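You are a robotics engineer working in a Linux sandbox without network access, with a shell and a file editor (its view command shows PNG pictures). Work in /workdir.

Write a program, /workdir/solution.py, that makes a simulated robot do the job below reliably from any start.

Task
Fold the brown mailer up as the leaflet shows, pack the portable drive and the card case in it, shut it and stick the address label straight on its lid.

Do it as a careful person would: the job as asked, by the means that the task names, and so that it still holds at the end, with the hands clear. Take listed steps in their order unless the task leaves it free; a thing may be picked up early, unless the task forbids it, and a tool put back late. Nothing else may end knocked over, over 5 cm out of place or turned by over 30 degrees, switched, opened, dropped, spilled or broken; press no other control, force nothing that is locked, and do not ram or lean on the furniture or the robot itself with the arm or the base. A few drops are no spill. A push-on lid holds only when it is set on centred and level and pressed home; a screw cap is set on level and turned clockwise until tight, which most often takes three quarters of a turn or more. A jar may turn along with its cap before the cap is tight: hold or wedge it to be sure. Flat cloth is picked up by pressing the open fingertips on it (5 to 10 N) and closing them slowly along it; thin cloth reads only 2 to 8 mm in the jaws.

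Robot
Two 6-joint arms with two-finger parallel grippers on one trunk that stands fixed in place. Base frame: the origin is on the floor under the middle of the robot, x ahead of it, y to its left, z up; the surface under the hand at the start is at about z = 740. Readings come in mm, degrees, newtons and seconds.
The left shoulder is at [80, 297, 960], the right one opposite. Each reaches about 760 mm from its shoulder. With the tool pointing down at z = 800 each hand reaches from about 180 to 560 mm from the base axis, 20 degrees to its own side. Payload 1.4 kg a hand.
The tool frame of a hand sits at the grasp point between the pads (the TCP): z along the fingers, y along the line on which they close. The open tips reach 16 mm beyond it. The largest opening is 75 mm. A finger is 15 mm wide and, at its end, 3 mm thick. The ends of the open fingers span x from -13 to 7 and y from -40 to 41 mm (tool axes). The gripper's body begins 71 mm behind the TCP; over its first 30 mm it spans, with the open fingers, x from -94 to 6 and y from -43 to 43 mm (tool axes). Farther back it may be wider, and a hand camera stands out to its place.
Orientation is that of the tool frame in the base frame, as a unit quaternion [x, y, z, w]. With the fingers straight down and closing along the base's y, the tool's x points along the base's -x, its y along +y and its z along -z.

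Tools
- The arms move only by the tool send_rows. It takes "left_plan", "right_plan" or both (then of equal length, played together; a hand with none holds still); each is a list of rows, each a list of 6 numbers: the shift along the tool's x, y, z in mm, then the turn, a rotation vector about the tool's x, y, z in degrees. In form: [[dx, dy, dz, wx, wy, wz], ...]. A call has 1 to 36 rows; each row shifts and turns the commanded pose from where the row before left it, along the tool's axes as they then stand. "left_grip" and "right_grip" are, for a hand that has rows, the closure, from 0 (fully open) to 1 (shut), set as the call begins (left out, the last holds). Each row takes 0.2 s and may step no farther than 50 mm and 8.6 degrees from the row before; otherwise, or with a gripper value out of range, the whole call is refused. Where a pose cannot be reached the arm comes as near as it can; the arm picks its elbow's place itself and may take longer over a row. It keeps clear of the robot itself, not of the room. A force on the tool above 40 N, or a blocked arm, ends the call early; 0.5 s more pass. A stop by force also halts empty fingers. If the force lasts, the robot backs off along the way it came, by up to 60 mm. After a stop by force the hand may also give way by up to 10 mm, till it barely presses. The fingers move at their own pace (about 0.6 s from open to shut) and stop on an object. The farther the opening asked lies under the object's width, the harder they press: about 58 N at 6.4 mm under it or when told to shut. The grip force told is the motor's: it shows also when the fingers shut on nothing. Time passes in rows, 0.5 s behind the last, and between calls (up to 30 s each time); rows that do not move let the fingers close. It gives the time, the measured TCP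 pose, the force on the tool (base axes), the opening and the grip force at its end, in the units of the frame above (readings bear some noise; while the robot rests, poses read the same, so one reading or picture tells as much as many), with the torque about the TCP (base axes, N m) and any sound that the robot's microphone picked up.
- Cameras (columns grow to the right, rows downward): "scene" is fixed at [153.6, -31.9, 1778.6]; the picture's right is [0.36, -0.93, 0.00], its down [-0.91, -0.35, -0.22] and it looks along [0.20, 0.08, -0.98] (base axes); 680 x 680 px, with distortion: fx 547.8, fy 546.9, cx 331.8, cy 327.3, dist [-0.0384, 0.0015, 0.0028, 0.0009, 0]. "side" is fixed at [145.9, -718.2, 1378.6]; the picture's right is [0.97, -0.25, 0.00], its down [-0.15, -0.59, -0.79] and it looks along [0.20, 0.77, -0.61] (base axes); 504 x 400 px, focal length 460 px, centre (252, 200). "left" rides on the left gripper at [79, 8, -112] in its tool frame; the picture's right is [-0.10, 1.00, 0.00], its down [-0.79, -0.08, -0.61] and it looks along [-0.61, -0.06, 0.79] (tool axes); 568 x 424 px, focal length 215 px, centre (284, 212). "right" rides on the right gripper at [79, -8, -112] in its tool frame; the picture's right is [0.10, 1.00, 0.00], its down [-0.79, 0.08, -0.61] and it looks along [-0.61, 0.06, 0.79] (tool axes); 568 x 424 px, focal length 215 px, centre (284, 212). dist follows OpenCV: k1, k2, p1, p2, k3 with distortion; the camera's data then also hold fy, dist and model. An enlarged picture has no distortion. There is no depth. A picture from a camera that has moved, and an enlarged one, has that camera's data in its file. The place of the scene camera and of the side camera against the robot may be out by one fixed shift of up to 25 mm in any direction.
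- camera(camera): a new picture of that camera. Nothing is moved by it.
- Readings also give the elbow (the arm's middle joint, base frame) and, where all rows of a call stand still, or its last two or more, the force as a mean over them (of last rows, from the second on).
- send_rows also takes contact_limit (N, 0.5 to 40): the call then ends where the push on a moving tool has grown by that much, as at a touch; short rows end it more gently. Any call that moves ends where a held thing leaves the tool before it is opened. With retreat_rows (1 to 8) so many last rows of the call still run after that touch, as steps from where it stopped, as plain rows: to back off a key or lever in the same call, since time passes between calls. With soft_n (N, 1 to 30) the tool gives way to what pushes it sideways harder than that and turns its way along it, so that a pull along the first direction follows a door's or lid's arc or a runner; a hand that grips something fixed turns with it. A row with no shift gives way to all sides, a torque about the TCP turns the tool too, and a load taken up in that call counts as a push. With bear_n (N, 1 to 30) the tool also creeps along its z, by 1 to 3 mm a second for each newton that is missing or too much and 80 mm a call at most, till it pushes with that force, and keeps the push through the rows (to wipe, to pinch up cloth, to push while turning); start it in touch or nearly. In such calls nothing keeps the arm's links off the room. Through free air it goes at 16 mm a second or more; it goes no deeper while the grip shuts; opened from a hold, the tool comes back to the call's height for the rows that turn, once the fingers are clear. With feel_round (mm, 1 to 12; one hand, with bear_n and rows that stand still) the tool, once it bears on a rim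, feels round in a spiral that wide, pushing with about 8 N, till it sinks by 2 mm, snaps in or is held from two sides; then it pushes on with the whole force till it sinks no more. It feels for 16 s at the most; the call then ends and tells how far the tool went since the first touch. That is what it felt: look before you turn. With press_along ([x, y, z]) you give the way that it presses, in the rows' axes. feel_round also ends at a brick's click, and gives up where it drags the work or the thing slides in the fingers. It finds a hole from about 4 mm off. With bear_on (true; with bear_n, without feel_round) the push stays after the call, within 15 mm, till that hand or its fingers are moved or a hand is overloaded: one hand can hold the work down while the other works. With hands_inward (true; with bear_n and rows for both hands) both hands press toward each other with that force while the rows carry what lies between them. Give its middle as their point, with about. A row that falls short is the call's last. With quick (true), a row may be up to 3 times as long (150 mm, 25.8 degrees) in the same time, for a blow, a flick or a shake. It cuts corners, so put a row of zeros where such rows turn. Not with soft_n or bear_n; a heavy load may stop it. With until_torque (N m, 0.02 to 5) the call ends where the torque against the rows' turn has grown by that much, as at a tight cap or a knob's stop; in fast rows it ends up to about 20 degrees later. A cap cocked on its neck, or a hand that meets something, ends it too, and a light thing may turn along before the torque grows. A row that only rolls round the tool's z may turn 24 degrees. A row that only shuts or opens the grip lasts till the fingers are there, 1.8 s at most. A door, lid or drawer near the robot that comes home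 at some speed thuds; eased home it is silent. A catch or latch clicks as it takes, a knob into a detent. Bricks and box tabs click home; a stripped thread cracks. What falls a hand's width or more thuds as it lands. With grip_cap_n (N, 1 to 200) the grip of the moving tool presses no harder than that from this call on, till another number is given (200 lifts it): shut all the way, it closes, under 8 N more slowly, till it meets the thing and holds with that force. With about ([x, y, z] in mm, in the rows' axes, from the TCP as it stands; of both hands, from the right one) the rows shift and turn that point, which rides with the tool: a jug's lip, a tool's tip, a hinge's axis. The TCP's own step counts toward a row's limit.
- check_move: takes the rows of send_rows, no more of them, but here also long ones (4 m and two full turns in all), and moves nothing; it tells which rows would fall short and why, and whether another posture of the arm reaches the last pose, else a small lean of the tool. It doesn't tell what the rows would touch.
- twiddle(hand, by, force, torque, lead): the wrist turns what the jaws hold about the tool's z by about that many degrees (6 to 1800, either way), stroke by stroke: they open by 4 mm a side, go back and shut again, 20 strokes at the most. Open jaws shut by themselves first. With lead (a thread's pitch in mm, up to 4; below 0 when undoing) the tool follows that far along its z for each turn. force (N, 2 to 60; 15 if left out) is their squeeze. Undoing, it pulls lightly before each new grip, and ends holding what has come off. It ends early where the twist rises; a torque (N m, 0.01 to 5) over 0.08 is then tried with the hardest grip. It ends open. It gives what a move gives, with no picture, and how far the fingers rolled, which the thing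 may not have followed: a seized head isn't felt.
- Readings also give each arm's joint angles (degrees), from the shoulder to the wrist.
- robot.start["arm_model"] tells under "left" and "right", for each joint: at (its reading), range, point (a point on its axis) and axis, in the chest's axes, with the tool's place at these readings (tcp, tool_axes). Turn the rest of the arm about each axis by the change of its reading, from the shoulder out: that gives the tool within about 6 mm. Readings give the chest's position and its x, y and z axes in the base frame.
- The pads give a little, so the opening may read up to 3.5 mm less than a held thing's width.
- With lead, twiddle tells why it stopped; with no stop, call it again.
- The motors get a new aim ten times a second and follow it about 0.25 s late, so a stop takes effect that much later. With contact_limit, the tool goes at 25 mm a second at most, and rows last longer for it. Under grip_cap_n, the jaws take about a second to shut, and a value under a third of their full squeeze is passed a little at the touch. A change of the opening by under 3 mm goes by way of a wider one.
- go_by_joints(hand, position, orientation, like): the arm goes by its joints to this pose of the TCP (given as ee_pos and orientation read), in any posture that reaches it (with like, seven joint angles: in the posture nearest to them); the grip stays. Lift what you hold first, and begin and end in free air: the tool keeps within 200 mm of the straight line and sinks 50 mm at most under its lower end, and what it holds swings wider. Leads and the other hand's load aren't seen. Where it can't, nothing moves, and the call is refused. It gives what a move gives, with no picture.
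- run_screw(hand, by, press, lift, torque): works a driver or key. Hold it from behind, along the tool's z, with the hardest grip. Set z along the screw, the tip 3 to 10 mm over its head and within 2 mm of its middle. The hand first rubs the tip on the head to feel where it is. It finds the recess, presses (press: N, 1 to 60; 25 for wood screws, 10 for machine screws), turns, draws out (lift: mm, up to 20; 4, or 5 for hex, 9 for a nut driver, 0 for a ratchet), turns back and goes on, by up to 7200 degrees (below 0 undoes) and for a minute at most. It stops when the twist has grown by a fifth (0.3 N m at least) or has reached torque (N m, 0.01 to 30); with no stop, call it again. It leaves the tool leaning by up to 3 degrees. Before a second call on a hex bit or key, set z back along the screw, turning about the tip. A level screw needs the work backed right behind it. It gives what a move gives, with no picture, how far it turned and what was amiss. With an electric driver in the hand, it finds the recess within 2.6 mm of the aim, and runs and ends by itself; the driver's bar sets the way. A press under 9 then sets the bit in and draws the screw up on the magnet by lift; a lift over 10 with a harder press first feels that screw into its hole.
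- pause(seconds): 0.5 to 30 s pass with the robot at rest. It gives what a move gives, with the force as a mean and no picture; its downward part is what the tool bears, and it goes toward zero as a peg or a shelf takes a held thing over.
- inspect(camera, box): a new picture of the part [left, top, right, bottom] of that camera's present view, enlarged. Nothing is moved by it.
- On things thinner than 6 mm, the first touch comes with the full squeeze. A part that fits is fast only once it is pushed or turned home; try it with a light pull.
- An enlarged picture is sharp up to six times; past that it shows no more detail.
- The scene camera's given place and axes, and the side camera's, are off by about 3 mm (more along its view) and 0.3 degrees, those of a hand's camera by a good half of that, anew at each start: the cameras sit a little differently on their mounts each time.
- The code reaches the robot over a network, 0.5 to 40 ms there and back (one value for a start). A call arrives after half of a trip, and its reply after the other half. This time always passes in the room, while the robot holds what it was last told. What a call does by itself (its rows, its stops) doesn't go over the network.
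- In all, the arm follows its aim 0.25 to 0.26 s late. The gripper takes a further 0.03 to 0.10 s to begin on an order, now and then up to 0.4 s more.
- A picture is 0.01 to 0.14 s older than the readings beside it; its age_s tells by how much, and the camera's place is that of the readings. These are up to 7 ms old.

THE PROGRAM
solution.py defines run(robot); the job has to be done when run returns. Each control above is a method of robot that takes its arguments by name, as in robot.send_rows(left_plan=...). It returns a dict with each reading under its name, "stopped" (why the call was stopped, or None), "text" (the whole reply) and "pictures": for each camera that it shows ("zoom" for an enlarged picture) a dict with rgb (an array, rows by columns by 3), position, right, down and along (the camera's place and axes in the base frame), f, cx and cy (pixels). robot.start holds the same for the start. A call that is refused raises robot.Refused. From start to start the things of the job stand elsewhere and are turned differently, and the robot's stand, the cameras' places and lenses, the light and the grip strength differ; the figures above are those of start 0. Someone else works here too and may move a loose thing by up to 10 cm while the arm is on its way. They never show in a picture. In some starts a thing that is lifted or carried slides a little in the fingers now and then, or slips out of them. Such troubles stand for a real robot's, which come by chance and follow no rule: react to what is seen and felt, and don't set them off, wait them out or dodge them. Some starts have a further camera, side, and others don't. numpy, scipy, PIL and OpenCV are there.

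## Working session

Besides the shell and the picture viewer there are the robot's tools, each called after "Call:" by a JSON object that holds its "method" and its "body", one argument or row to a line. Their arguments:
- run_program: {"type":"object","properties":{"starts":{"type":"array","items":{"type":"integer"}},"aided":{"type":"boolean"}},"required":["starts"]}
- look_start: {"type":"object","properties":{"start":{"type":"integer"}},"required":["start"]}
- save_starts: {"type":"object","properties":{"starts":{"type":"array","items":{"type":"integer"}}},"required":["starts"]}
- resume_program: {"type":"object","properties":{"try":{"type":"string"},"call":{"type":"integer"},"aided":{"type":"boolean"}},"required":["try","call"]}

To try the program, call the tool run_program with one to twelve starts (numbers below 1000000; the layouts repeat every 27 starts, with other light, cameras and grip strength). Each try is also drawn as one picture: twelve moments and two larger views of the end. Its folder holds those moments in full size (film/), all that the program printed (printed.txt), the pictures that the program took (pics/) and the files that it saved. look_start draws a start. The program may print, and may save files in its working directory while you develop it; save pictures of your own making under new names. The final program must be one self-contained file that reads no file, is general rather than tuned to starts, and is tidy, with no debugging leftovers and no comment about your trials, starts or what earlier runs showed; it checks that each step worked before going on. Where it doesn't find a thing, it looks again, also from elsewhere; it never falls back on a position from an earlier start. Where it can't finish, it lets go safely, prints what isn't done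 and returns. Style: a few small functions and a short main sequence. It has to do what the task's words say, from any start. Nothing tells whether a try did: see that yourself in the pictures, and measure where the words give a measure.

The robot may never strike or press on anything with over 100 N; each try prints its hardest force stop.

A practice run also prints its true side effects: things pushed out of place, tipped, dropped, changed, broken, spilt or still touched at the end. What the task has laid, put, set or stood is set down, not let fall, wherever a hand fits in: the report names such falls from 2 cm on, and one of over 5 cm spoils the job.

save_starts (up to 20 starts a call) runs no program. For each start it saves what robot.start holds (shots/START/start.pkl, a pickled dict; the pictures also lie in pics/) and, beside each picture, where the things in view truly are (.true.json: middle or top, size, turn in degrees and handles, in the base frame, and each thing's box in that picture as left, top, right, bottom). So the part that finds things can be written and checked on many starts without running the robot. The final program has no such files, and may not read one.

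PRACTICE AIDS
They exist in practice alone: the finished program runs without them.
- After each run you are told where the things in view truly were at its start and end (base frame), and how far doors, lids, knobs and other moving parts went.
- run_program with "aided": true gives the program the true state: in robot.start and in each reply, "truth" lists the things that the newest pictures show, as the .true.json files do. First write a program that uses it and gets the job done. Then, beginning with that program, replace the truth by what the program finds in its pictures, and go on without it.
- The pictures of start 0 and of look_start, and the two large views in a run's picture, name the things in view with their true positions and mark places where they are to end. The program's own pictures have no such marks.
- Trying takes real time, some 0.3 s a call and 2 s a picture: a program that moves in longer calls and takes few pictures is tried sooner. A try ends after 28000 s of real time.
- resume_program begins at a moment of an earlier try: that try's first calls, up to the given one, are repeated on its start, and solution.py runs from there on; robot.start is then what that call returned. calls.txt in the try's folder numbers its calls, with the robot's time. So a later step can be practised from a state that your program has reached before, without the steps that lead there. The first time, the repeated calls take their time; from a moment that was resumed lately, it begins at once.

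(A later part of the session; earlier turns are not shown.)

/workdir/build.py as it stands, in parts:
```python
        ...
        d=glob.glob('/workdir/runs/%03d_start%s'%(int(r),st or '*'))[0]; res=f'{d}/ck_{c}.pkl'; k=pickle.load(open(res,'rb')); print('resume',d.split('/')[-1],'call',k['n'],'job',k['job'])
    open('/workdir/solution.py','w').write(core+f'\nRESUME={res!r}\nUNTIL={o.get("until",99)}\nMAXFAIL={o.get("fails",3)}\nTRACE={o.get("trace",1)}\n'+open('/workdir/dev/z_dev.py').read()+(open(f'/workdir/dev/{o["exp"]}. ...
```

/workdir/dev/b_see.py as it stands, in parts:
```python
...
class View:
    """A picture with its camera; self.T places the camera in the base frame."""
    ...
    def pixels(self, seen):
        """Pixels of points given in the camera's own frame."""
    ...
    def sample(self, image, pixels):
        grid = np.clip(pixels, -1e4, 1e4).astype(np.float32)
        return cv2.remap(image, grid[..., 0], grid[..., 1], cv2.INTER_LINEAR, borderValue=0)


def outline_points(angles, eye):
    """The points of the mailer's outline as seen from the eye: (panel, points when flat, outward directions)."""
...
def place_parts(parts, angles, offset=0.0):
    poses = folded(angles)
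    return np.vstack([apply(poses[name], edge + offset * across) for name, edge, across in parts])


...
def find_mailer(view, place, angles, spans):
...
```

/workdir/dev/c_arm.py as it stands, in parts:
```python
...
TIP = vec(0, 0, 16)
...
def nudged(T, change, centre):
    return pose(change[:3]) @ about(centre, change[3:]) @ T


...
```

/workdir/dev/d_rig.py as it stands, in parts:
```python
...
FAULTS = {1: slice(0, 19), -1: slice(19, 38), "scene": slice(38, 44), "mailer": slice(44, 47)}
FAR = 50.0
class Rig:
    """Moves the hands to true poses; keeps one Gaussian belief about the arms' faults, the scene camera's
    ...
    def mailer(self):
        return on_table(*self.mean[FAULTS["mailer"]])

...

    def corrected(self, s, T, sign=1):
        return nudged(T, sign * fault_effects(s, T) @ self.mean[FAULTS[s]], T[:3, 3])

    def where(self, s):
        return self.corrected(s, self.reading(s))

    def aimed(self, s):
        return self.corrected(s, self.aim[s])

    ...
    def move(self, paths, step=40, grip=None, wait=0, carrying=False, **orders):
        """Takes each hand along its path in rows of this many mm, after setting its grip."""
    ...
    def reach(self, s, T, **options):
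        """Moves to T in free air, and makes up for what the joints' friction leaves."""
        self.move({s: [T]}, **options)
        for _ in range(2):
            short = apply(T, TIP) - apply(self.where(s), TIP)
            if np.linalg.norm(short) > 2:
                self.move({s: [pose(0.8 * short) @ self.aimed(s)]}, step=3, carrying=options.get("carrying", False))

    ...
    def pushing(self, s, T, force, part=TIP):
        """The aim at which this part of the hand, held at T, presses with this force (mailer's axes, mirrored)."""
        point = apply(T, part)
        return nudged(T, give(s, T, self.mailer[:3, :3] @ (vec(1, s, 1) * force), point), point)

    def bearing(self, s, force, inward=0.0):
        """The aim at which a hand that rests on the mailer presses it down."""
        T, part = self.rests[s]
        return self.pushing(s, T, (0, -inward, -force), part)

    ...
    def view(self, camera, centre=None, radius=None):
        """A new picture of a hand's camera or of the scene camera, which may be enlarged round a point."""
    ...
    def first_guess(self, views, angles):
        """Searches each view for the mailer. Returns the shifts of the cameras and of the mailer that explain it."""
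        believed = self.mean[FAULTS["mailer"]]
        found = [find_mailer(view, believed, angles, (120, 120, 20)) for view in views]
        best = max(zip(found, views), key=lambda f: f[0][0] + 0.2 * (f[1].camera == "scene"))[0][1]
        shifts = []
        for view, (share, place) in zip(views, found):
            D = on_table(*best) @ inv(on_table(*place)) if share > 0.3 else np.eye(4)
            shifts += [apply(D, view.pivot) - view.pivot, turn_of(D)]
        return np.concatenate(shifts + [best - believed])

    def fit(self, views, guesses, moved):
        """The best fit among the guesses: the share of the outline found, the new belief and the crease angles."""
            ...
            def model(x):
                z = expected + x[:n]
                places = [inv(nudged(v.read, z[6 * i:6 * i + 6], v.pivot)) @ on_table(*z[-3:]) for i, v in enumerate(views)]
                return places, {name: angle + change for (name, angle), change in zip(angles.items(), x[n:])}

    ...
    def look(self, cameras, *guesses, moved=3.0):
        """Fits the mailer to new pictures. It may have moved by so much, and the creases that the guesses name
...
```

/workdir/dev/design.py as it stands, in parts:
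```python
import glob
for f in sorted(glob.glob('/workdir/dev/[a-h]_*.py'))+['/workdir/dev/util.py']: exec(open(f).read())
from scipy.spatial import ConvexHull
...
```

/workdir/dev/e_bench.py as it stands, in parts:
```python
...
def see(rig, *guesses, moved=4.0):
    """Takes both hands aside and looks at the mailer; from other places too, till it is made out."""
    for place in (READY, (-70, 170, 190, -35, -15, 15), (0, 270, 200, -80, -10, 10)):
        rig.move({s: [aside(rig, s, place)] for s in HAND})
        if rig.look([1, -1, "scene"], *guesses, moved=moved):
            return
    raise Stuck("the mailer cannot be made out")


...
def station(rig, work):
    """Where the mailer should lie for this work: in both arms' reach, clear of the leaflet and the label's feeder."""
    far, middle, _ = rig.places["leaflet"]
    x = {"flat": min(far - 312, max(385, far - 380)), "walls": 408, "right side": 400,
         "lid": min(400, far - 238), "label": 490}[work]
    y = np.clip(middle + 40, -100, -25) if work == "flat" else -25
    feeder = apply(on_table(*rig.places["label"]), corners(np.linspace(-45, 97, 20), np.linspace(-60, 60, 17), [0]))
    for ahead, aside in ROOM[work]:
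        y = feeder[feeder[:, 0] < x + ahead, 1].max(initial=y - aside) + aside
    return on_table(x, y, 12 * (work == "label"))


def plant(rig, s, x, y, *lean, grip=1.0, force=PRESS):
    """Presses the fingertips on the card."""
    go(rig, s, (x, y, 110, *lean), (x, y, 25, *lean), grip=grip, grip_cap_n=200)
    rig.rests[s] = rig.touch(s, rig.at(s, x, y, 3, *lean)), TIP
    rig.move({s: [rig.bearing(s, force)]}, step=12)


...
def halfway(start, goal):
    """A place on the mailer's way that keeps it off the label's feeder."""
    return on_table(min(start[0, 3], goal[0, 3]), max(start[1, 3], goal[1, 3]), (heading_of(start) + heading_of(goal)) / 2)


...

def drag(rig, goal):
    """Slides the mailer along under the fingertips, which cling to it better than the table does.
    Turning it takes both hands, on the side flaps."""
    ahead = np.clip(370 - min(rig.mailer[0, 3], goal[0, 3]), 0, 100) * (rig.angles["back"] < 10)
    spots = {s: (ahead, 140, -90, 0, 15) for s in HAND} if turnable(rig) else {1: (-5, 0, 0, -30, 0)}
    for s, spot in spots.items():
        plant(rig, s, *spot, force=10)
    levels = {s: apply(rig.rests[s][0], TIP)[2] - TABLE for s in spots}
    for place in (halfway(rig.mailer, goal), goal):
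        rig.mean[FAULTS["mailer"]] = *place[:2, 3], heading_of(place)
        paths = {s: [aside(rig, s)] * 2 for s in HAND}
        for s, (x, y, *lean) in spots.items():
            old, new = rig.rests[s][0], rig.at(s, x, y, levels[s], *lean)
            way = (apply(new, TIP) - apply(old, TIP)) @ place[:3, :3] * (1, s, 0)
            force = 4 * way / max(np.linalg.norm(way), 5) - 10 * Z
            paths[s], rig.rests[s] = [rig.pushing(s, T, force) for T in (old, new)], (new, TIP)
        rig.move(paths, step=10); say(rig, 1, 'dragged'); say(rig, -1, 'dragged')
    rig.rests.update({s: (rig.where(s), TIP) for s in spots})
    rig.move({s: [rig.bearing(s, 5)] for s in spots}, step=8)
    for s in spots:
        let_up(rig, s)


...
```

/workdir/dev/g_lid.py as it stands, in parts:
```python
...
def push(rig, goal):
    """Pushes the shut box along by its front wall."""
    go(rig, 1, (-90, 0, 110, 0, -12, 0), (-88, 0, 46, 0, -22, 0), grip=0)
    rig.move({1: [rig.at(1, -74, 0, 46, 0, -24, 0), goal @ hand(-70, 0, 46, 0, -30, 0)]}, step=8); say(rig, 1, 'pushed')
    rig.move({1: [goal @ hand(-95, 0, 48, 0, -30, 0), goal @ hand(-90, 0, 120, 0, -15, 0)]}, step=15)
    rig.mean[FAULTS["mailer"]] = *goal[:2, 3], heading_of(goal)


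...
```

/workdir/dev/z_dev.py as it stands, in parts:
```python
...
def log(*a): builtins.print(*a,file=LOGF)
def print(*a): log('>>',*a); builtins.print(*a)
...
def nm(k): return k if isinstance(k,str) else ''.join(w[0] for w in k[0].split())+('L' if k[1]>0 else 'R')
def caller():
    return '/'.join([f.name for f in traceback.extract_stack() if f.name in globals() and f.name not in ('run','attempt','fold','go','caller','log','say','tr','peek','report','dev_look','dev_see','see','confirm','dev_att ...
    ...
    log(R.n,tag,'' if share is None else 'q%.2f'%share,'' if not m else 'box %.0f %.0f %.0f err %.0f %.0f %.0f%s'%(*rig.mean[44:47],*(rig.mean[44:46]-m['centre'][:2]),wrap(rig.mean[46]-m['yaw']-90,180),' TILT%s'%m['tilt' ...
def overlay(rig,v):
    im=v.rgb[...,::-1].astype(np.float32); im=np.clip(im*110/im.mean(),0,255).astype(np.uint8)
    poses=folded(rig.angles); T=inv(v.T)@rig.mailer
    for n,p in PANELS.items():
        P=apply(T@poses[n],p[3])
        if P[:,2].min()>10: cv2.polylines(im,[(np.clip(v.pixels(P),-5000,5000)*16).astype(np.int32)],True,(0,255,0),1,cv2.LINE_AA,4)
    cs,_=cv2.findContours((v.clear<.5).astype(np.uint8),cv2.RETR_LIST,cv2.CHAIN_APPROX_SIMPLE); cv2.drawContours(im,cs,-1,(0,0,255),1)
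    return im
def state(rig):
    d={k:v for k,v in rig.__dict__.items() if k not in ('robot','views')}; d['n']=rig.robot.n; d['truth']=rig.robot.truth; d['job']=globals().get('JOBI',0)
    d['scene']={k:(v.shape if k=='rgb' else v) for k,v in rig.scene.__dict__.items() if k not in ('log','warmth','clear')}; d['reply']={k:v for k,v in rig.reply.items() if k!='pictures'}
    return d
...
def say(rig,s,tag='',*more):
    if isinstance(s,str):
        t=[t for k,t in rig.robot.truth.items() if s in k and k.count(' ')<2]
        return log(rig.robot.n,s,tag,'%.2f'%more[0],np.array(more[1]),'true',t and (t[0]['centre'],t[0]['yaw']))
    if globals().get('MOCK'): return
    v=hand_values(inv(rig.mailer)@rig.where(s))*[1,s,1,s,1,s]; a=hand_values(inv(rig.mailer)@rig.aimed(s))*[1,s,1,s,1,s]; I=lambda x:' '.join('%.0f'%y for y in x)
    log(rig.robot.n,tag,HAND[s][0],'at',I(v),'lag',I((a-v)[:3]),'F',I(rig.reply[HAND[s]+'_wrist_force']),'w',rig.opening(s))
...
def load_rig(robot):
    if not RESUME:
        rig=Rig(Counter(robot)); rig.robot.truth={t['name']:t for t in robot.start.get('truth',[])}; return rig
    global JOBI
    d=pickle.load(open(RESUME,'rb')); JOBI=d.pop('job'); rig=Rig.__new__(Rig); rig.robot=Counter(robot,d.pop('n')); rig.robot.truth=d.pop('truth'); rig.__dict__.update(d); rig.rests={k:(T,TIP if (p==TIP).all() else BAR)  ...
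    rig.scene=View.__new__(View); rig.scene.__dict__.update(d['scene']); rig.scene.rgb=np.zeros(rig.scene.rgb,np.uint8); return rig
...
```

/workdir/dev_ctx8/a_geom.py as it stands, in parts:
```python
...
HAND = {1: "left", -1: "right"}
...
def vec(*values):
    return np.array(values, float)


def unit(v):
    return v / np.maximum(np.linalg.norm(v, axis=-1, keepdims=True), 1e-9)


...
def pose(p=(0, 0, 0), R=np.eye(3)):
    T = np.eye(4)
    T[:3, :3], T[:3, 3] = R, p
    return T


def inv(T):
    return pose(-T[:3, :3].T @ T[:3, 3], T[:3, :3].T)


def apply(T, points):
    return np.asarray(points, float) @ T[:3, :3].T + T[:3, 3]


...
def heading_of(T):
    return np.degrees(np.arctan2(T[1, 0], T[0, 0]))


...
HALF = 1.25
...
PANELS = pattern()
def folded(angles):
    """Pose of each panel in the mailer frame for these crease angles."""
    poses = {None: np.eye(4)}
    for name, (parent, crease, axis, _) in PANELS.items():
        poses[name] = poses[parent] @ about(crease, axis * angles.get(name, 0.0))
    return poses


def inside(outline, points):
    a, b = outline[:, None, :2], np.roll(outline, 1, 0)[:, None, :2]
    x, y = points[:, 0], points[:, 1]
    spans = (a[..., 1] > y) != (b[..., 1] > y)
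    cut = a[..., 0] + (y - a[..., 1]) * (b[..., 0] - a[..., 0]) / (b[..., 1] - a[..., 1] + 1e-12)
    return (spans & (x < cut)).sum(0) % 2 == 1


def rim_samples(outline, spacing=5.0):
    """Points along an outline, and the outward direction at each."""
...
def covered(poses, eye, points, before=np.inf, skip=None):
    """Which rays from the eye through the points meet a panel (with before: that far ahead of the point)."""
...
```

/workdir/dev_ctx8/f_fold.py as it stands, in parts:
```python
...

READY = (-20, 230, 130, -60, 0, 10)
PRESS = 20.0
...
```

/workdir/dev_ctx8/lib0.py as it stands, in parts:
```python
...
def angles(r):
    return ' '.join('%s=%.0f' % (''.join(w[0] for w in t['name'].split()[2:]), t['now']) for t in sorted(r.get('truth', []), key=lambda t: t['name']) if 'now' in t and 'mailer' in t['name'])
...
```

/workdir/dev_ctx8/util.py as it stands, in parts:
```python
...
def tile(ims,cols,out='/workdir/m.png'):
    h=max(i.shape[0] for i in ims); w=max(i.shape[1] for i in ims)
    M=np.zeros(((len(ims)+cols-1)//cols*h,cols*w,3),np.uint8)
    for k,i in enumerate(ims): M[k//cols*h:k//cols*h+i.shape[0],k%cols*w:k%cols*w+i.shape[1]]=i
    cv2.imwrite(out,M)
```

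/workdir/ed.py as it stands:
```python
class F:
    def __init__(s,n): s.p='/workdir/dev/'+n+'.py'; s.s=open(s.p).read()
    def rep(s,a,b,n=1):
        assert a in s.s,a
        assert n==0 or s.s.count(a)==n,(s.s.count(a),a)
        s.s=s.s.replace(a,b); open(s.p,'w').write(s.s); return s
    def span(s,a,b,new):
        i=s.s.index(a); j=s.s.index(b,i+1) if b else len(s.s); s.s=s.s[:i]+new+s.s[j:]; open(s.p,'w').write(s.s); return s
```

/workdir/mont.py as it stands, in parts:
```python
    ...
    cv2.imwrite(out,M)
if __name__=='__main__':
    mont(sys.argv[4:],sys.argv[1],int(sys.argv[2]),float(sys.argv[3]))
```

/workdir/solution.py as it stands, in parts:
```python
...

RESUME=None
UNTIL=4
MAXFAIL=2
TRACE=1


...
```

View /workdir/m.png

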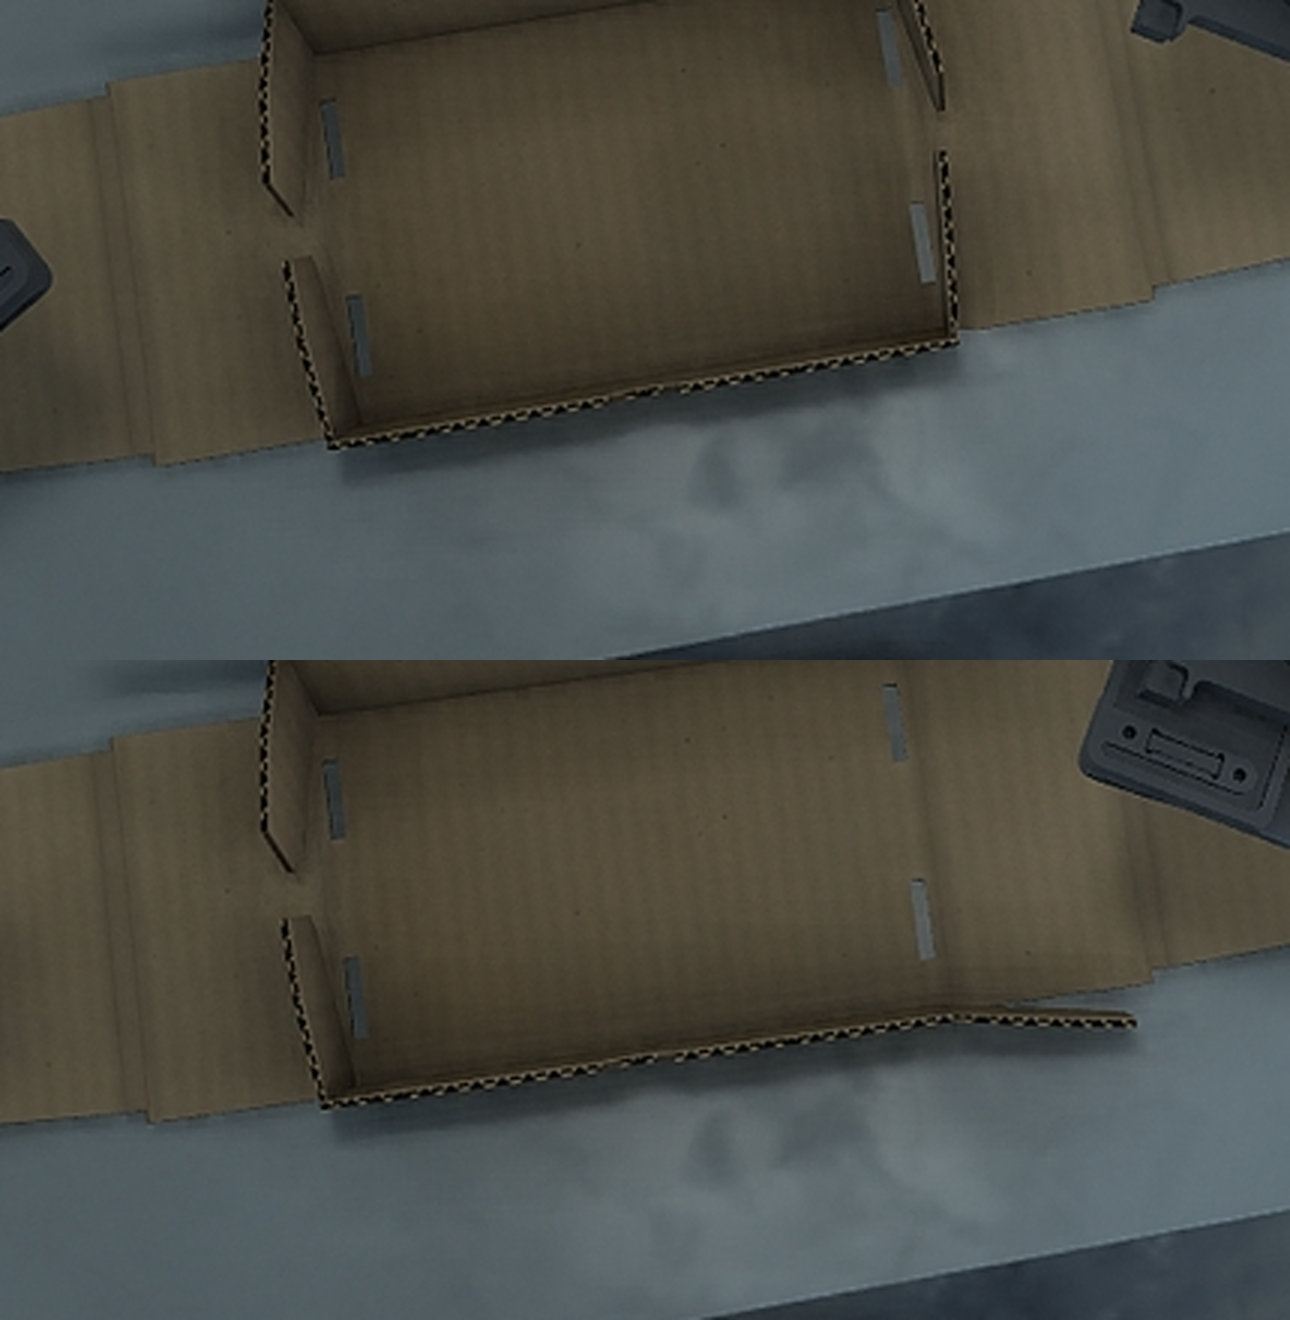

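```bash
cd /workdir
cat > dev/refit.py <<'E'
"""refit.py RUN[:START] [pattern]: repeats the saved looks with the present code"""
import glob,sys,time
for f in sorted(glob.glob('/workdir/dev/[a-h]_*.py'))+['/workdir/dev/util.py']: exec(open(f).read())
src=open('/workdir/dev/z_dev.py').read(); exec(src[src.index('def nm('):src.index('def caller')]); exec(src[src.index('def overlay'):src.index('def state')])
def load(f):
    d=pickle.load(open(f,'rb')); rig=Rig.__new__(Rig); rig.__dict__.update(pickle.loads(d['before'])); views=[]
    for w in d['views']:
        rgb=cv2.imdecode(w['rgb'],1); v=View(dict(rgb=rgb,right=X,down=Y,along=Z,position=Z,f=1,cx=0,cy=0)); v.__dict__.update({k:x for k,x in w.items() if k not in ('rgb','clear')})
        v.clear=np.unpackbits(w['clear'])[:rgb.shape[0]*rgb.shape[1]].reshape(rgb.shape[:2]).astype(np.float32); views.append(v)
    it=iter(views); rig.view=lambda *a,**k:next(it); return d,rig,views
if __name__=='__main__':
    run,st=(sys.argv[1].split(':')+['*'])[:2]; pat=sys.argv[2].split(',') if len(sys.argv)>2 else ['*']; out=[]
    for f in sorted(sum([glob.glob('/workdir/runs/%03d_start%s/look%s.pkl'%(int(run),st,p)) for p in pat],[])):
        d,rig,views=load(f)
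        if os.environ.get('SEE') and len(views)<3: continue
        t=time.time(); ok=rig.look([v.camera for v in views],*d['a'],**d['kw']); m=d['m']
        bad=['%s=%.0f(%.0f)'%(nm(k),a,rig.angles[k]) for k,a in d['ta'].items() if abs(a-rig.angles[k])>float(os.environ.get('TOL',2.5))]
        if bad or not ok or rig.share<.7 or not os.environ.get('Q'): print(f.split('/')[-2][9:],f[-8:-4],d['caller'][-14:],'q%.2f'%rig.share,'%.1fs'%(time.time()-t),' '.join(bad))
        if os.environ.get('PIC'): out+=[overlay(rig,v) for v in views]
    if out: tile([cv2.resize(i,None,fx=568/i.shape[1],fy=568/i.shape[1]) for i in out],3)
E
python3 - <<'E'
from ed import F
F('a_geom').rep('''RIMS = {name: rim_samples(panel[3]) for name, panel in PANELS.items()}
''','''def cut_rim(name, points, outward):
    """Which points of a panel's rim lie on a cut and not on a crease."""
    joined = [panel[3] for other, panel in PANELS.items() if name == panel[0] or other == PANELS[name][0]]
    return ~np.any([inside(outline, points + outward) for outline in joined], 0)


RIMS = {name: rim_samples(panel[3]) for name, panel in PANELS.items()}
CUTS = {name: cut_rim(name, *rim) for name, rim in RIMS.items()}
''')
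f=F('b_see')
f.span('def outline_points','def place_parts','''def outline_points(angles, eye, cuts=False):
    """The points of the mailer's outline as seen from the eye: (panel, points when flat, outward directions).
    With cuts, the points of those cut edges instead that face the eye in front of other card."""
    poses, parts = folded(angles), []
    for name, (points, outward) in RIMS.items():
        T = poses[name]
        rays = unit(points - apply(inv(T), eye))
        across = unit(np.cross(rays, np.cross(Z, outward)))
        across *= np.sign(np.sum(across * outward, 1))[:, None]
        edge = points + HALF * np.sign(across[:, 2:]) * Z * (not cuts)
        backed = covered(poses, eye, apply(T, edge + 4 * across))
        if cuts:
            shown = backed & CUTS[name] & (np.sum(rays * outward, 1) < -0.45) & (apply(T, edge)[:, 2] > 8)
            shown &= ~covered(poses, eye, apply(T, edge), before=1, skip=name)
        else:
            shown = ~backed & covered(poses, eye, apply(T, edge - 4 * across))
        if shown.any():
            parts.append((name, edge[shown], across[shown]))
    return parts


''')
f.rep('''def fit_outline(''','''def find_cuts(view, at, normal, span):
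    """Along each normal: how far off the dark line of a cut edge lies, and whether there is one."""
    steps = np.arange(-span - 3, span + 3.01, 0.5)
    line = at[:, None] + steps[:, None] * normal[:, None]
    along = normal[:, None, ::-1] * (1, -1)
    profile = np.mean([view.sample(view.light, line + side * along) for side in (-2.4, -0.8, 0.8, 2.4)], 0)
    dip = np.minimum(profile[:, :-12], profile[:, 12:]) - profile[:, 6:-6]
    best = np.argmax(dip * (1 - 0.3 * np.abs(steps[6:-6]) / span), 1)
    visible = view.sample(view.clear, line).min(1) > 0.99
    return steps[6:-6][best], visible & (dip[np.arange(len(at)), best] > 0.1), visible


def fit_outline(''')
f.span('''        for view, T in zip(views, places):
            parts = outline_points''','''        miss = misses(x)''','''        for (i, view), finder in product(enumerate(views), (find_edges, find_cuts)):
            parts = outline_points(angles, inv(places[i])[:3, 3], finder is find_cuts)
            if parts:
                at, beside = (view.pixels(apply(places[i], place_parts(parts, angles, out))) for out in (0, 1))
                normal = unit(beside - at)
                shift, good, visible = finder(view, at, normal, span)
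                matches.append((i, parts, good, normal, np.sum(at * normal, 1) + shift))
                in_view += visible.sum()

        def misses(y):
            places, poses = model(y)[0], folded(model(y)[1])
            return np.concatenate([(np.sum(views[i].pixels(apply(places[i], place_parts(parts, poses))) * normal, 1) - aim)[good]
                                   for i, parts, good, normal, aim in matches])

''')
f.rep('''        def misses(y):
            places, poses = model(y)[0], folded(model(y)[1])
''','''        def misses(y):
            places, poses = model(y)
''')
f.rep('''        places, angles = model(x)
        matches''','''        places, poses = model(x)
        matches''').rep('outline_points(angles, inv(places[i])','outline_points(poses, inv(places[i])').rep('place_parts(parts, angles, out)','place_parts(parts, poses, out)')
f.rep('''def outline_points(angles, eye''','''def outline_points(poses, eye''').rep('''    poses, parts = folded(angles), []
    for name, (points''','''    parts = []
    for name, (points''').rep('''def place_parts(parts, angles, offset=0.0):
    poses = folded(angles)
''','''def place_parts(parts, poses, offset=0.0):
''').rep('''def find_mailer(view, place, angles, spans):
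''','''def find_mailer(view, place, angles, spans):
    poses = folded(angles)
''').rep('outline_points(angles, apply(inv(on_table','outline_points(poses, apply(inv(on_table').rep('place_parts(parts, angles, offset)[::3]','place_parts(parts, poses, offset)[::3]')
f.rep("(the mailer's pose in each camera, crease angles)","(the mailer's pose in each camera, its panels' poses)")
f.rep('''        self.warmth = self.log[..., 0] - self.log[..., 2]
''','''        self.warmth, self.light = self.log[..., 0] - self.log[..., 2], self.log[..., :2].mean(-1)
''')
f=F('d_rig')
f.rep('''        bent = [12.0 if any(name in guess for guess in guesses) else 1.0 for name in self.angles]
''','''        poses = folded({**self.angles, **guesses[0]})
        bent = [12 if any(name in guess for guess in guesses) else 3 if poses[name][2, 2] < 0.97 else 1 for name in self.angles]
''')
f.rep('''            angles = {**self.angles, **guess}

''','''            angles = vec(*{**self.angles, **guess}.values())

''').rep('''                return places, {name: angle + change for (name, angle), change in zip(angles.items(), x[n:])}
''','''                return places, folded(dict(zip(self.angles, angles + x[n:])))
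''').rep('''            fits.append((share, self.mean + gain @ x[:n], cov - gain @ (spread - left[:n, :n]) @ gain.T, model(x)[1]))
''','''            fits.append((share, self.mean + gain @ x[:n], cov - gain @ (spread - left[:n, :n]) @ gain.T,
                         dict(zip(self.angles, angles + x[n:]))))
''')
F('z_dev').rep("('log','warmth','clear')","('log','warmth','light','clear')").rep("('log','warmth')}","('log','warmth','light')}")
E
time SEE=1 python3 dev/refit.py 78:12 '02*,03*,04*,05*,06*'
```

```text
12 0206 alls/tip_front q0.97 2.6s 
12 0231 raise_walls q0.97 2.5s 
12 0254 raise_walls q0.92 2.5s 
12 0277 raise_walls q0.93 2.4s wL=16(19)
12 0305 set_back/bring q0.92 1.6s 
12 0332 set_back/bring q0.94 1.6s 
12 0357 raise_walls q0.93 2.6s 
12 0378 raise_walls q0.79 2.6s feR=-11(-0)
12 0398 turn_ears q0.82 2.6s feR=-11(-8)
12 0418 turn_ears q0.64 2.6s feL=3(-0) wL=4(7)
12 0445 turn_ear/bring q0.84 1.8s feL=3(-0) feR=-10(-6)
12 0465 turn_ears q0.84 2.6s feL=9(-0) feR=-10(-7)
12 0493 turn_ear/bring q0.84 1.7s feL=9(-0) feR=-10(-6)
12 0520 turn_ear/bring q0.81 1.7s feL=9(1) feR=-10(-6)
12 0540 turn_ears q0.77 2.5s feR=-10(2) feL=82(4)
12 0559 turn_ears q0.82 2.6s feL=83(4)
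12 0587 turn_ear/bring q0.83 1.7s 
12 0609 turn_ears q0.81 2.6s 
12 0631 turn_ears q0.79 2.7s beR=81(86)
real	0m44.929s
user	0m44.502s
sys	0m0.160s
```

```bash
cd /workdir; cat > t.py <<'E'
import sys; sys.argv=['x']; __name__='t'
exec(open('/workdir/dev/refit.py').read())
d,rig,views=load('runs/078_start12/look0559.pkl'); print(d['a'],d['kw'],{nm(k):round(a) for k,a in d['ta'].items()})
ims=[]
for g in d['a']:
    share,mean,cov,ang=rig.fit(views,[g]+[g],8); print(g,share,{nm(k):round(a) for k,a in ang.items() if abs(a)>2})
    r=Rig.__new__(Rig); r.mean=mean; r.angles=ang
    v=views[-1]; v.T=nudged(v.read,v.effects@mean,v.pivot); im=np.clip(v.rgb[...,::-1]*1.6,0,255).astype(np.uint8); im=cv2.resize(im,None,fx=2,fy=2); P=folded(ang); T=inv(v.T)@r.mailer
    for finder in (find_edges,find_cuts):
        parts=outline_points(P,inv(T)[:3,3],finder is find_cuts); at,b=(v.pixels(apply(T,place_parts(parts,P,o))) for o in (0,1)); sh,good,vis=finder(v,at,unit(b-at),3)
        for p,g_,s_,vv in zip(at,good,sh,vis):
            if vv: cv2.circle(im,tuple(((p+.5)*2).astype(int)),2,((0,255,0) if finder is find_edges else (255,255,0)) if g_ and abs(s_)<1.2 else (0,0,255),-1)
    ims.append(im[430:1000,180:1180])
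cv2.imwrite('m.png',np.vstack(ims))
E
python3 t.py
```

```text
({('front ear', 1): 82, 'front': np.float64(88.32388556116857)}, {('front ear', 1): np.float64(3.2035088562866174)}) {'moved': 8} {'iR': 0, 'iL': 1, 'wR': 1, 'tR': 0, 'wL': 4, 'tL': 1, 'feR': -10, 'feL': 83, 'oR': 0, 'beR': -1, 'oL': 0}
{('front ear', 1): 82, 'front': np.float64(88.32388556116857)} 0.7660910518053375 {'front': 82, 'back': 78, 'lid': 8, 'feL': 82, 'beL': 80, 'wL': 3, 'feR': 2}
{('front ear', 1): np.float64(3.2035088562866174)} 0.8161648177496038 {'front': 82, 'back': 78, 'lid': 8, 'feL': 4, 'beL': 80, 'wL': 3, 'feR': -9}
```

View /workdir/m.png

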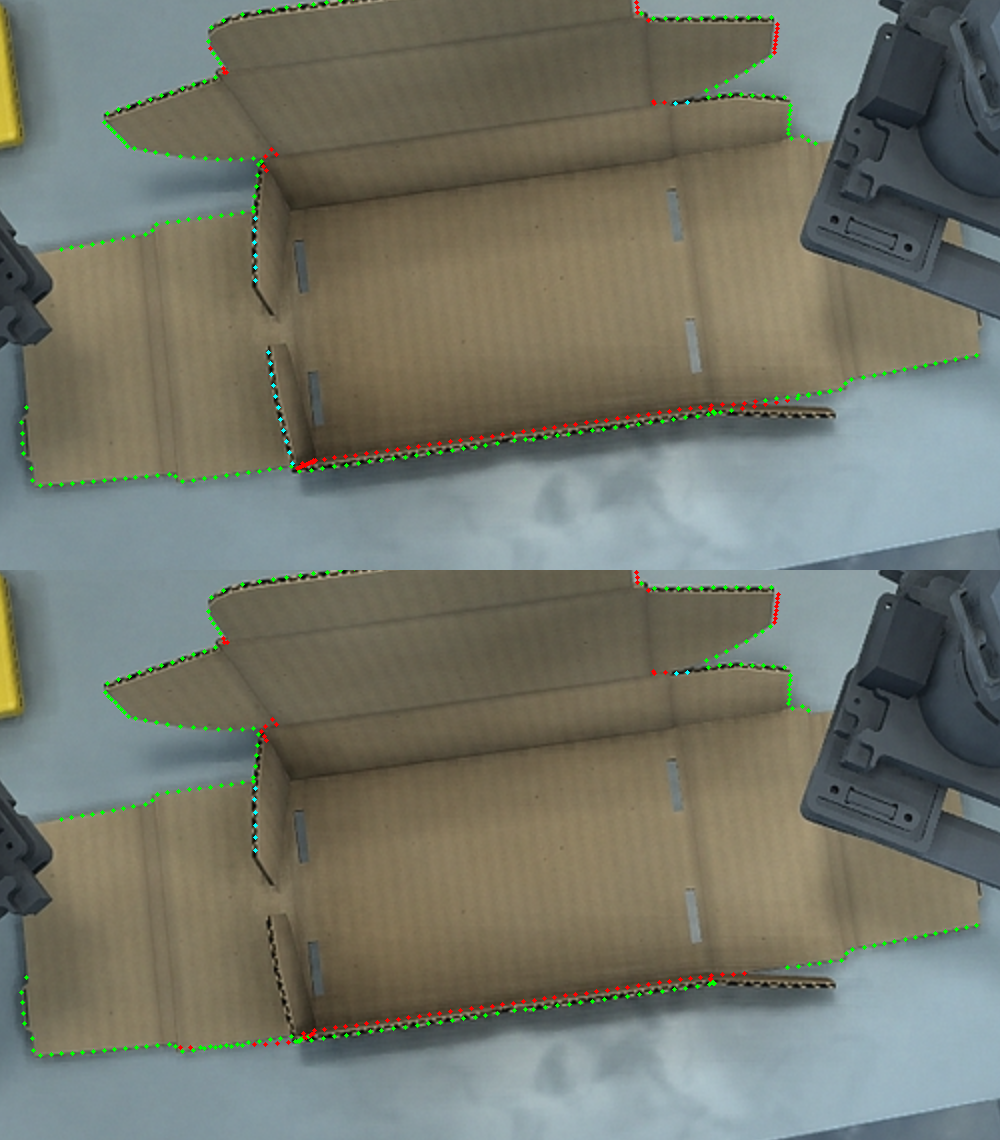

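```bash
cd /workdir; python3 - <<'E'
from ed import F
f=F('b_see')
f.span('def outline_points','def place_parts','''def outline_points(poses, eye, cuts=False):
    """The points of the mailer's outline as seen from the eye: (panel, points when flat, outward directions).
    With cuts, the points of the raised cut edges that face the eye instead."""
    parts = []
    for name, (points, outward) in RIMS.items():
        T = poses[name]
        rays = unit(points - apply(inv(T), eye))
        across = np.cross(rays, np.cross(Z, outward))
        shown = np.linalg.norm(across, axis=1) > 0.5
        across = unit(across) * np.where(np.sum(across * outward, 1) < 0, -1, 1)[:, None]
        edge = points + HALF * np.sign(across[:, 2:]) * Z * (not cuts)
        if cuts:
            shown &= CUTS[name] & (np.sum(rays * outward, 1) < -0.55) & (apply(T, edge)[:, 2] > 8)
            shown &= ~covered(poses, eye, apply(T, edge), before=1, skip=name)
        else:
            card = covered(poses, eye, apply(T, np.vstack([edge + out * across for out in (-4, 1, 4)]))).reshape(3, -1)
            shown &= card[0] & ~card[1] & ~card[2]
        if shown.any():
            parts.append((name, edge[shown], across[shown]))
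    return parts


''')
f.rep('''    Returns x, its covariance and the share of the outline in view that was found where the model has it."""''','''    Returns x, its covariance, and how many points of the outline were found and missed where the model has them."""''')
f.rep('''    return x, np.linalg.inv(information), np.sum(np.abs(miss + J @ step) < 1.2) / max(in_view, 20)''','''    found = np.sum(np.abs(miss + J @ step) < 1.2)
    return x, np.linalg.inv(information), found, max(in_view, 20) - found''')
f=F('d_rig')
f.rep('''"""The best fit among the guesses: the share of the outline found, the new belief and the crease angles."""''','''"""The best fit among the guesses: its evidence, the share of the outline found, and the new belief."""''')
f.span('            x, left, share = fit_outline','        return max(fits, key','''            x, left, found, missed = fit_outline(views, model, prior, (20, 12, 7, 4, 2.5, 2), start)
            fits.append((found - 1.5 * missed, found / (found + missed), self.mean + gain @ x[:n],
                         cov - gain @ (spread - left[:n, :n]) @ gain.T, dict(zip(self.angles, angles + x[n:]))))
''')
f.span('        fits = [self.fit(views, guesses or [{}], moved)]','        if share > 0.45:','''        _, share, *belief = self.fit(views, guesses or [{}], moved)
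        if share < 0.65 and moved < FAR:
            _, far_share, *far_belief = self.fit(views, guesses or [{}], FAR)
            share, belief = (far_share, far_belief) if far_share > share + 0.08 else (share, belief)
''')
E
time SEE=1 python3 dev/refit.py 78:12 '02*,03*,04*,05*,06*' > /tmp/a.txt & cd /workdir; Q=1 SEE=1 python3 dev/refit.py 78:10 '02*,03*,04*';  Q=1 SEE=1 python3 dev/refit.py 78:0 '03*'; wait; cat /tmp/a.txt
```

```text
0 0349 raise_walls q0.65 3.6s lid=9(15)
0 0353 raise_walls q0.23 3.7s front=29(25)
0 0357 raise_walls q0.03 3.6s 
12 0206 alls/tip_front q0.96 1.6s 
12 0231 raise_walls q0.95 1.7s 
12 0254 raise_walls q0.92 1.6s 
12 0277 raise_walls q0.92 1.6s wL=16(19)
12 0305 set_back/bring q0.91 1.1s 
12 0332 set_back/bring q0.92 1.1s 
12 0357 raise_walls q0.95 1.7s 
12 0378 raise_walls q0.85 1.7s feR=-11(-8)
12 0398 turn_ears q0.87 1.7s 
12 0418 turn_ears q0.65 1.7s feL=3(82)
12 0445 turn_ear/bring q0.88 1.1s feL=3(0) feR=-10(-7)
12 0465 turn_ears q0.90 1.7s feL=9(0) feR=-10(-6)
12 0493 turn_ear/bring q0.86 1.2s feL=9(0) feR=-10(-7)
12 0520 turn_ear/bring q0.85 1.2s feL=9(1)
12 0540 turn_ears q0.89 1.7s 
12 0559 turn_ears q0.89 1.7s 
12 0587 turn_ear/bring q0.88 1.2s 
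12 0609 turn_ears q0.89 1.7s 
12 0631 turn_ears q0.87 1.7s 
real	0m30.351s
user	0m29.841s
sys	0m0.078s
```

```bash
cd /workdir; python3 - <<'E'
from ed import F
f=F('d_rig')
f.span('        _, share, *belief = self.fit','        if share > 0.45:','''        evidence, share, *belief = self.fit(views, guesses or [{}], moved)
        if share < 0.78 and moved < FAR:
            far = self.fit(views, guesses or [{}], FAR)
            share, *belief = far[1:] if far[0] > evidence + 40 else (share, *belief)
''')
f.rep('(120, 120, 20)','(132, 132, 36)')
f.rep('''    def corrected(self''','''    def felt(self, s):
        """The force on a hand in the mailer's axes, mirrored for the right one."""
        return self.reply[HAND[s] + "_wrist_force"] @ self.mailer[:3, :3] * (1, s, 1)

    def short(self, s, T):
        """How far a hand's fingertips are from where T has them."""
        return apply(T, TIP) - apply(self.where(s), TIP)

    def corrected(self''')
f.rep('''            short = apply(T, TIP) - apply(self.where(s), TIP)
            if np.linalg.norm(short) > 2:
                self.move({s: [pose(0.8 * short) @''','''            if np.linalg.norm(self.short(s, T)) > 2:
                self.move({s: [pose(0.8 * self.short(s, T)) @''')
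f.rep('''    def bearing(self, s, force, inward=0.0):
        """The aim at which a hand that rests on the mailer presses it down."""
        T, part = self.rests[s]
        return self.pushing(s, T, (0, -inward, -force), part)''','''    def bearing(self, s, force, counter=(0, 0)):
        """The aim at which a hand that rests on the mailer presses it down, and counters the other one's push."""
        T, part = self.rests[s]
        return self.pushing(s, T, (*counter, -force), part)''')

f=F('e_bench')
f.rep('READY = (-20, 230, 130, -60, 0, 10)','READY = (-20, 230, 130, -25, -8, 28)')
f.rep('''(READY, (-70, 170, 190, -35, -15, 15), (0, 270, 200, -80, -10, 10))''','''(READY, (-70, 190, 190, 0, -10, 25), (0, 270, 200, -70, -10, 30))''')
f.rep('''    x = {"flat": min(far - 312, max(385, far - 380)), "walls": 408, "right side": 400,''','''    x = {"flat": np.clip(385, far - 360, far - 312), "walls": min(408, far - 205), "right side": min(400, far - 205),''')
f.span('    levels = {s: apply(rig.rests','    rig.rests.update({s: (rig.where','''    tips = {s: apply(inv(rig.mailer) @ rig.where(s), TIP) * (1, s, 1) for s in spots}
    for place, slack in ((halfway(rig.mailer, goal), 20), (goal, 3)):
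        rig.mean[FAULTS["mailer"]] = *place[:2, 3], heading_of(place)
        tow(rig, {s: rig.at(s, *tips[s], *spot[2:]) for s, spot in spots.items()}, slack)
''')
f.rep('''def drag(rig, goal):''','''def tow(rig, goals, slack):
    """Takes fingertips that bear on the card to these poses; the aims run ahead by as much as friction demands."""
    leads = {s: apply(rig.aimed(s), TIP) - apply(rig.where(s), TIP) for s in goals}
    for _ in range(14):
        rig.move({s: [pose(leads[s]) @ T] for s, T in goals.items()}, step=10)
        shorts = {s: rig.short(s, T) * (1, 1, 0) for s, T in goals.items()}
        if np.linalg.norm(list(shorts.values()), axis=1).max() < slack:
            break
        for s, short in shorts.items():
            leads[s] = np.clip(leads[s] + short + 0.3 * (rig.load(s) - 9) * Z, -60, 60)
    say(rig, 1, 'towed %d' % _); say(rig, -1, 'towed')


def drag(rig, goal):''')
f.rep("    say(rig, 1, 'towed %d' % _); say(rig, -1, 'towed')\n","    pass; say(rig, 1, 'towed %d' % _); say(rig, -1, 'towed')\n")
f.rep("plant(rig, s, *spot, force=10)","plant(rig, s, *spot, force=9)")
F('z_dev').rep('''    if not RESUME:''','''    RESUME=None
    if robot.start['time_s']>0 and not globals().get('MOCK'):
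        key=lambda r:(round(r['time_s'],1),*np.round(r['left_ee_pos'],0),*np.round(r['right_ee_pos'],0))
        RESUME=next(f for f in RESUMES if np.allclose(key(pickle.load(open(f,'rb'))['reply']),key(robot.start),atol=1.5)) if 'left_ee_pos' in robot.start and len(RESUMES)>1 else RESUMES[0]
    if not RESUME:''')
E
sed -n '/^def scoop/,/^def lift_wing/p' dev/f_fold.py | head -5; grep -n "start\b" runs/07[3-6]_*/printed.txt | head -3; python3 - <<'E'
import pickle
d=pickle.load(open('/workdir/runs/078_start12/ck_job4.pkl','rb')); print(d['n'],d['reply'].keys(),d['reply']['time_s'])
E
tail -3 runs/078_start12/calls.txt
```

```text
def scoop(rig, s, x, crease, edge, lean_x, push):
    """Bends a flat flap up: one pad slides along the table to its edge, pushes on it and takes it along."""
    length = edge - crease

    def pad(angle, out=0.0, up=0.0):
631 dict_keys(['stopped', 'text', 'time_s', 'left_ee_pos', 'left_orientation', 'left_wrist_force', 'left_wrist_torque', 'left_grip_width', 'left_finger_force', 'left_joint angles', 'left_elbow', 'right_ee_pos', 'right_orientation', 'right_wrist_force', 'right_wrist_torque', 'right_grip_width', 'right_finger_force', 'right_joint angles', 'right_elbow', "left joints allow a turn about the tool's z of", "right joints allow a turn about the tool's z of", 'chest position', 'chest axes', 'truth']) 1004.1
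629 1004.2 s camera
630 1004.2 s camera
631 1004.3 s inspect
```

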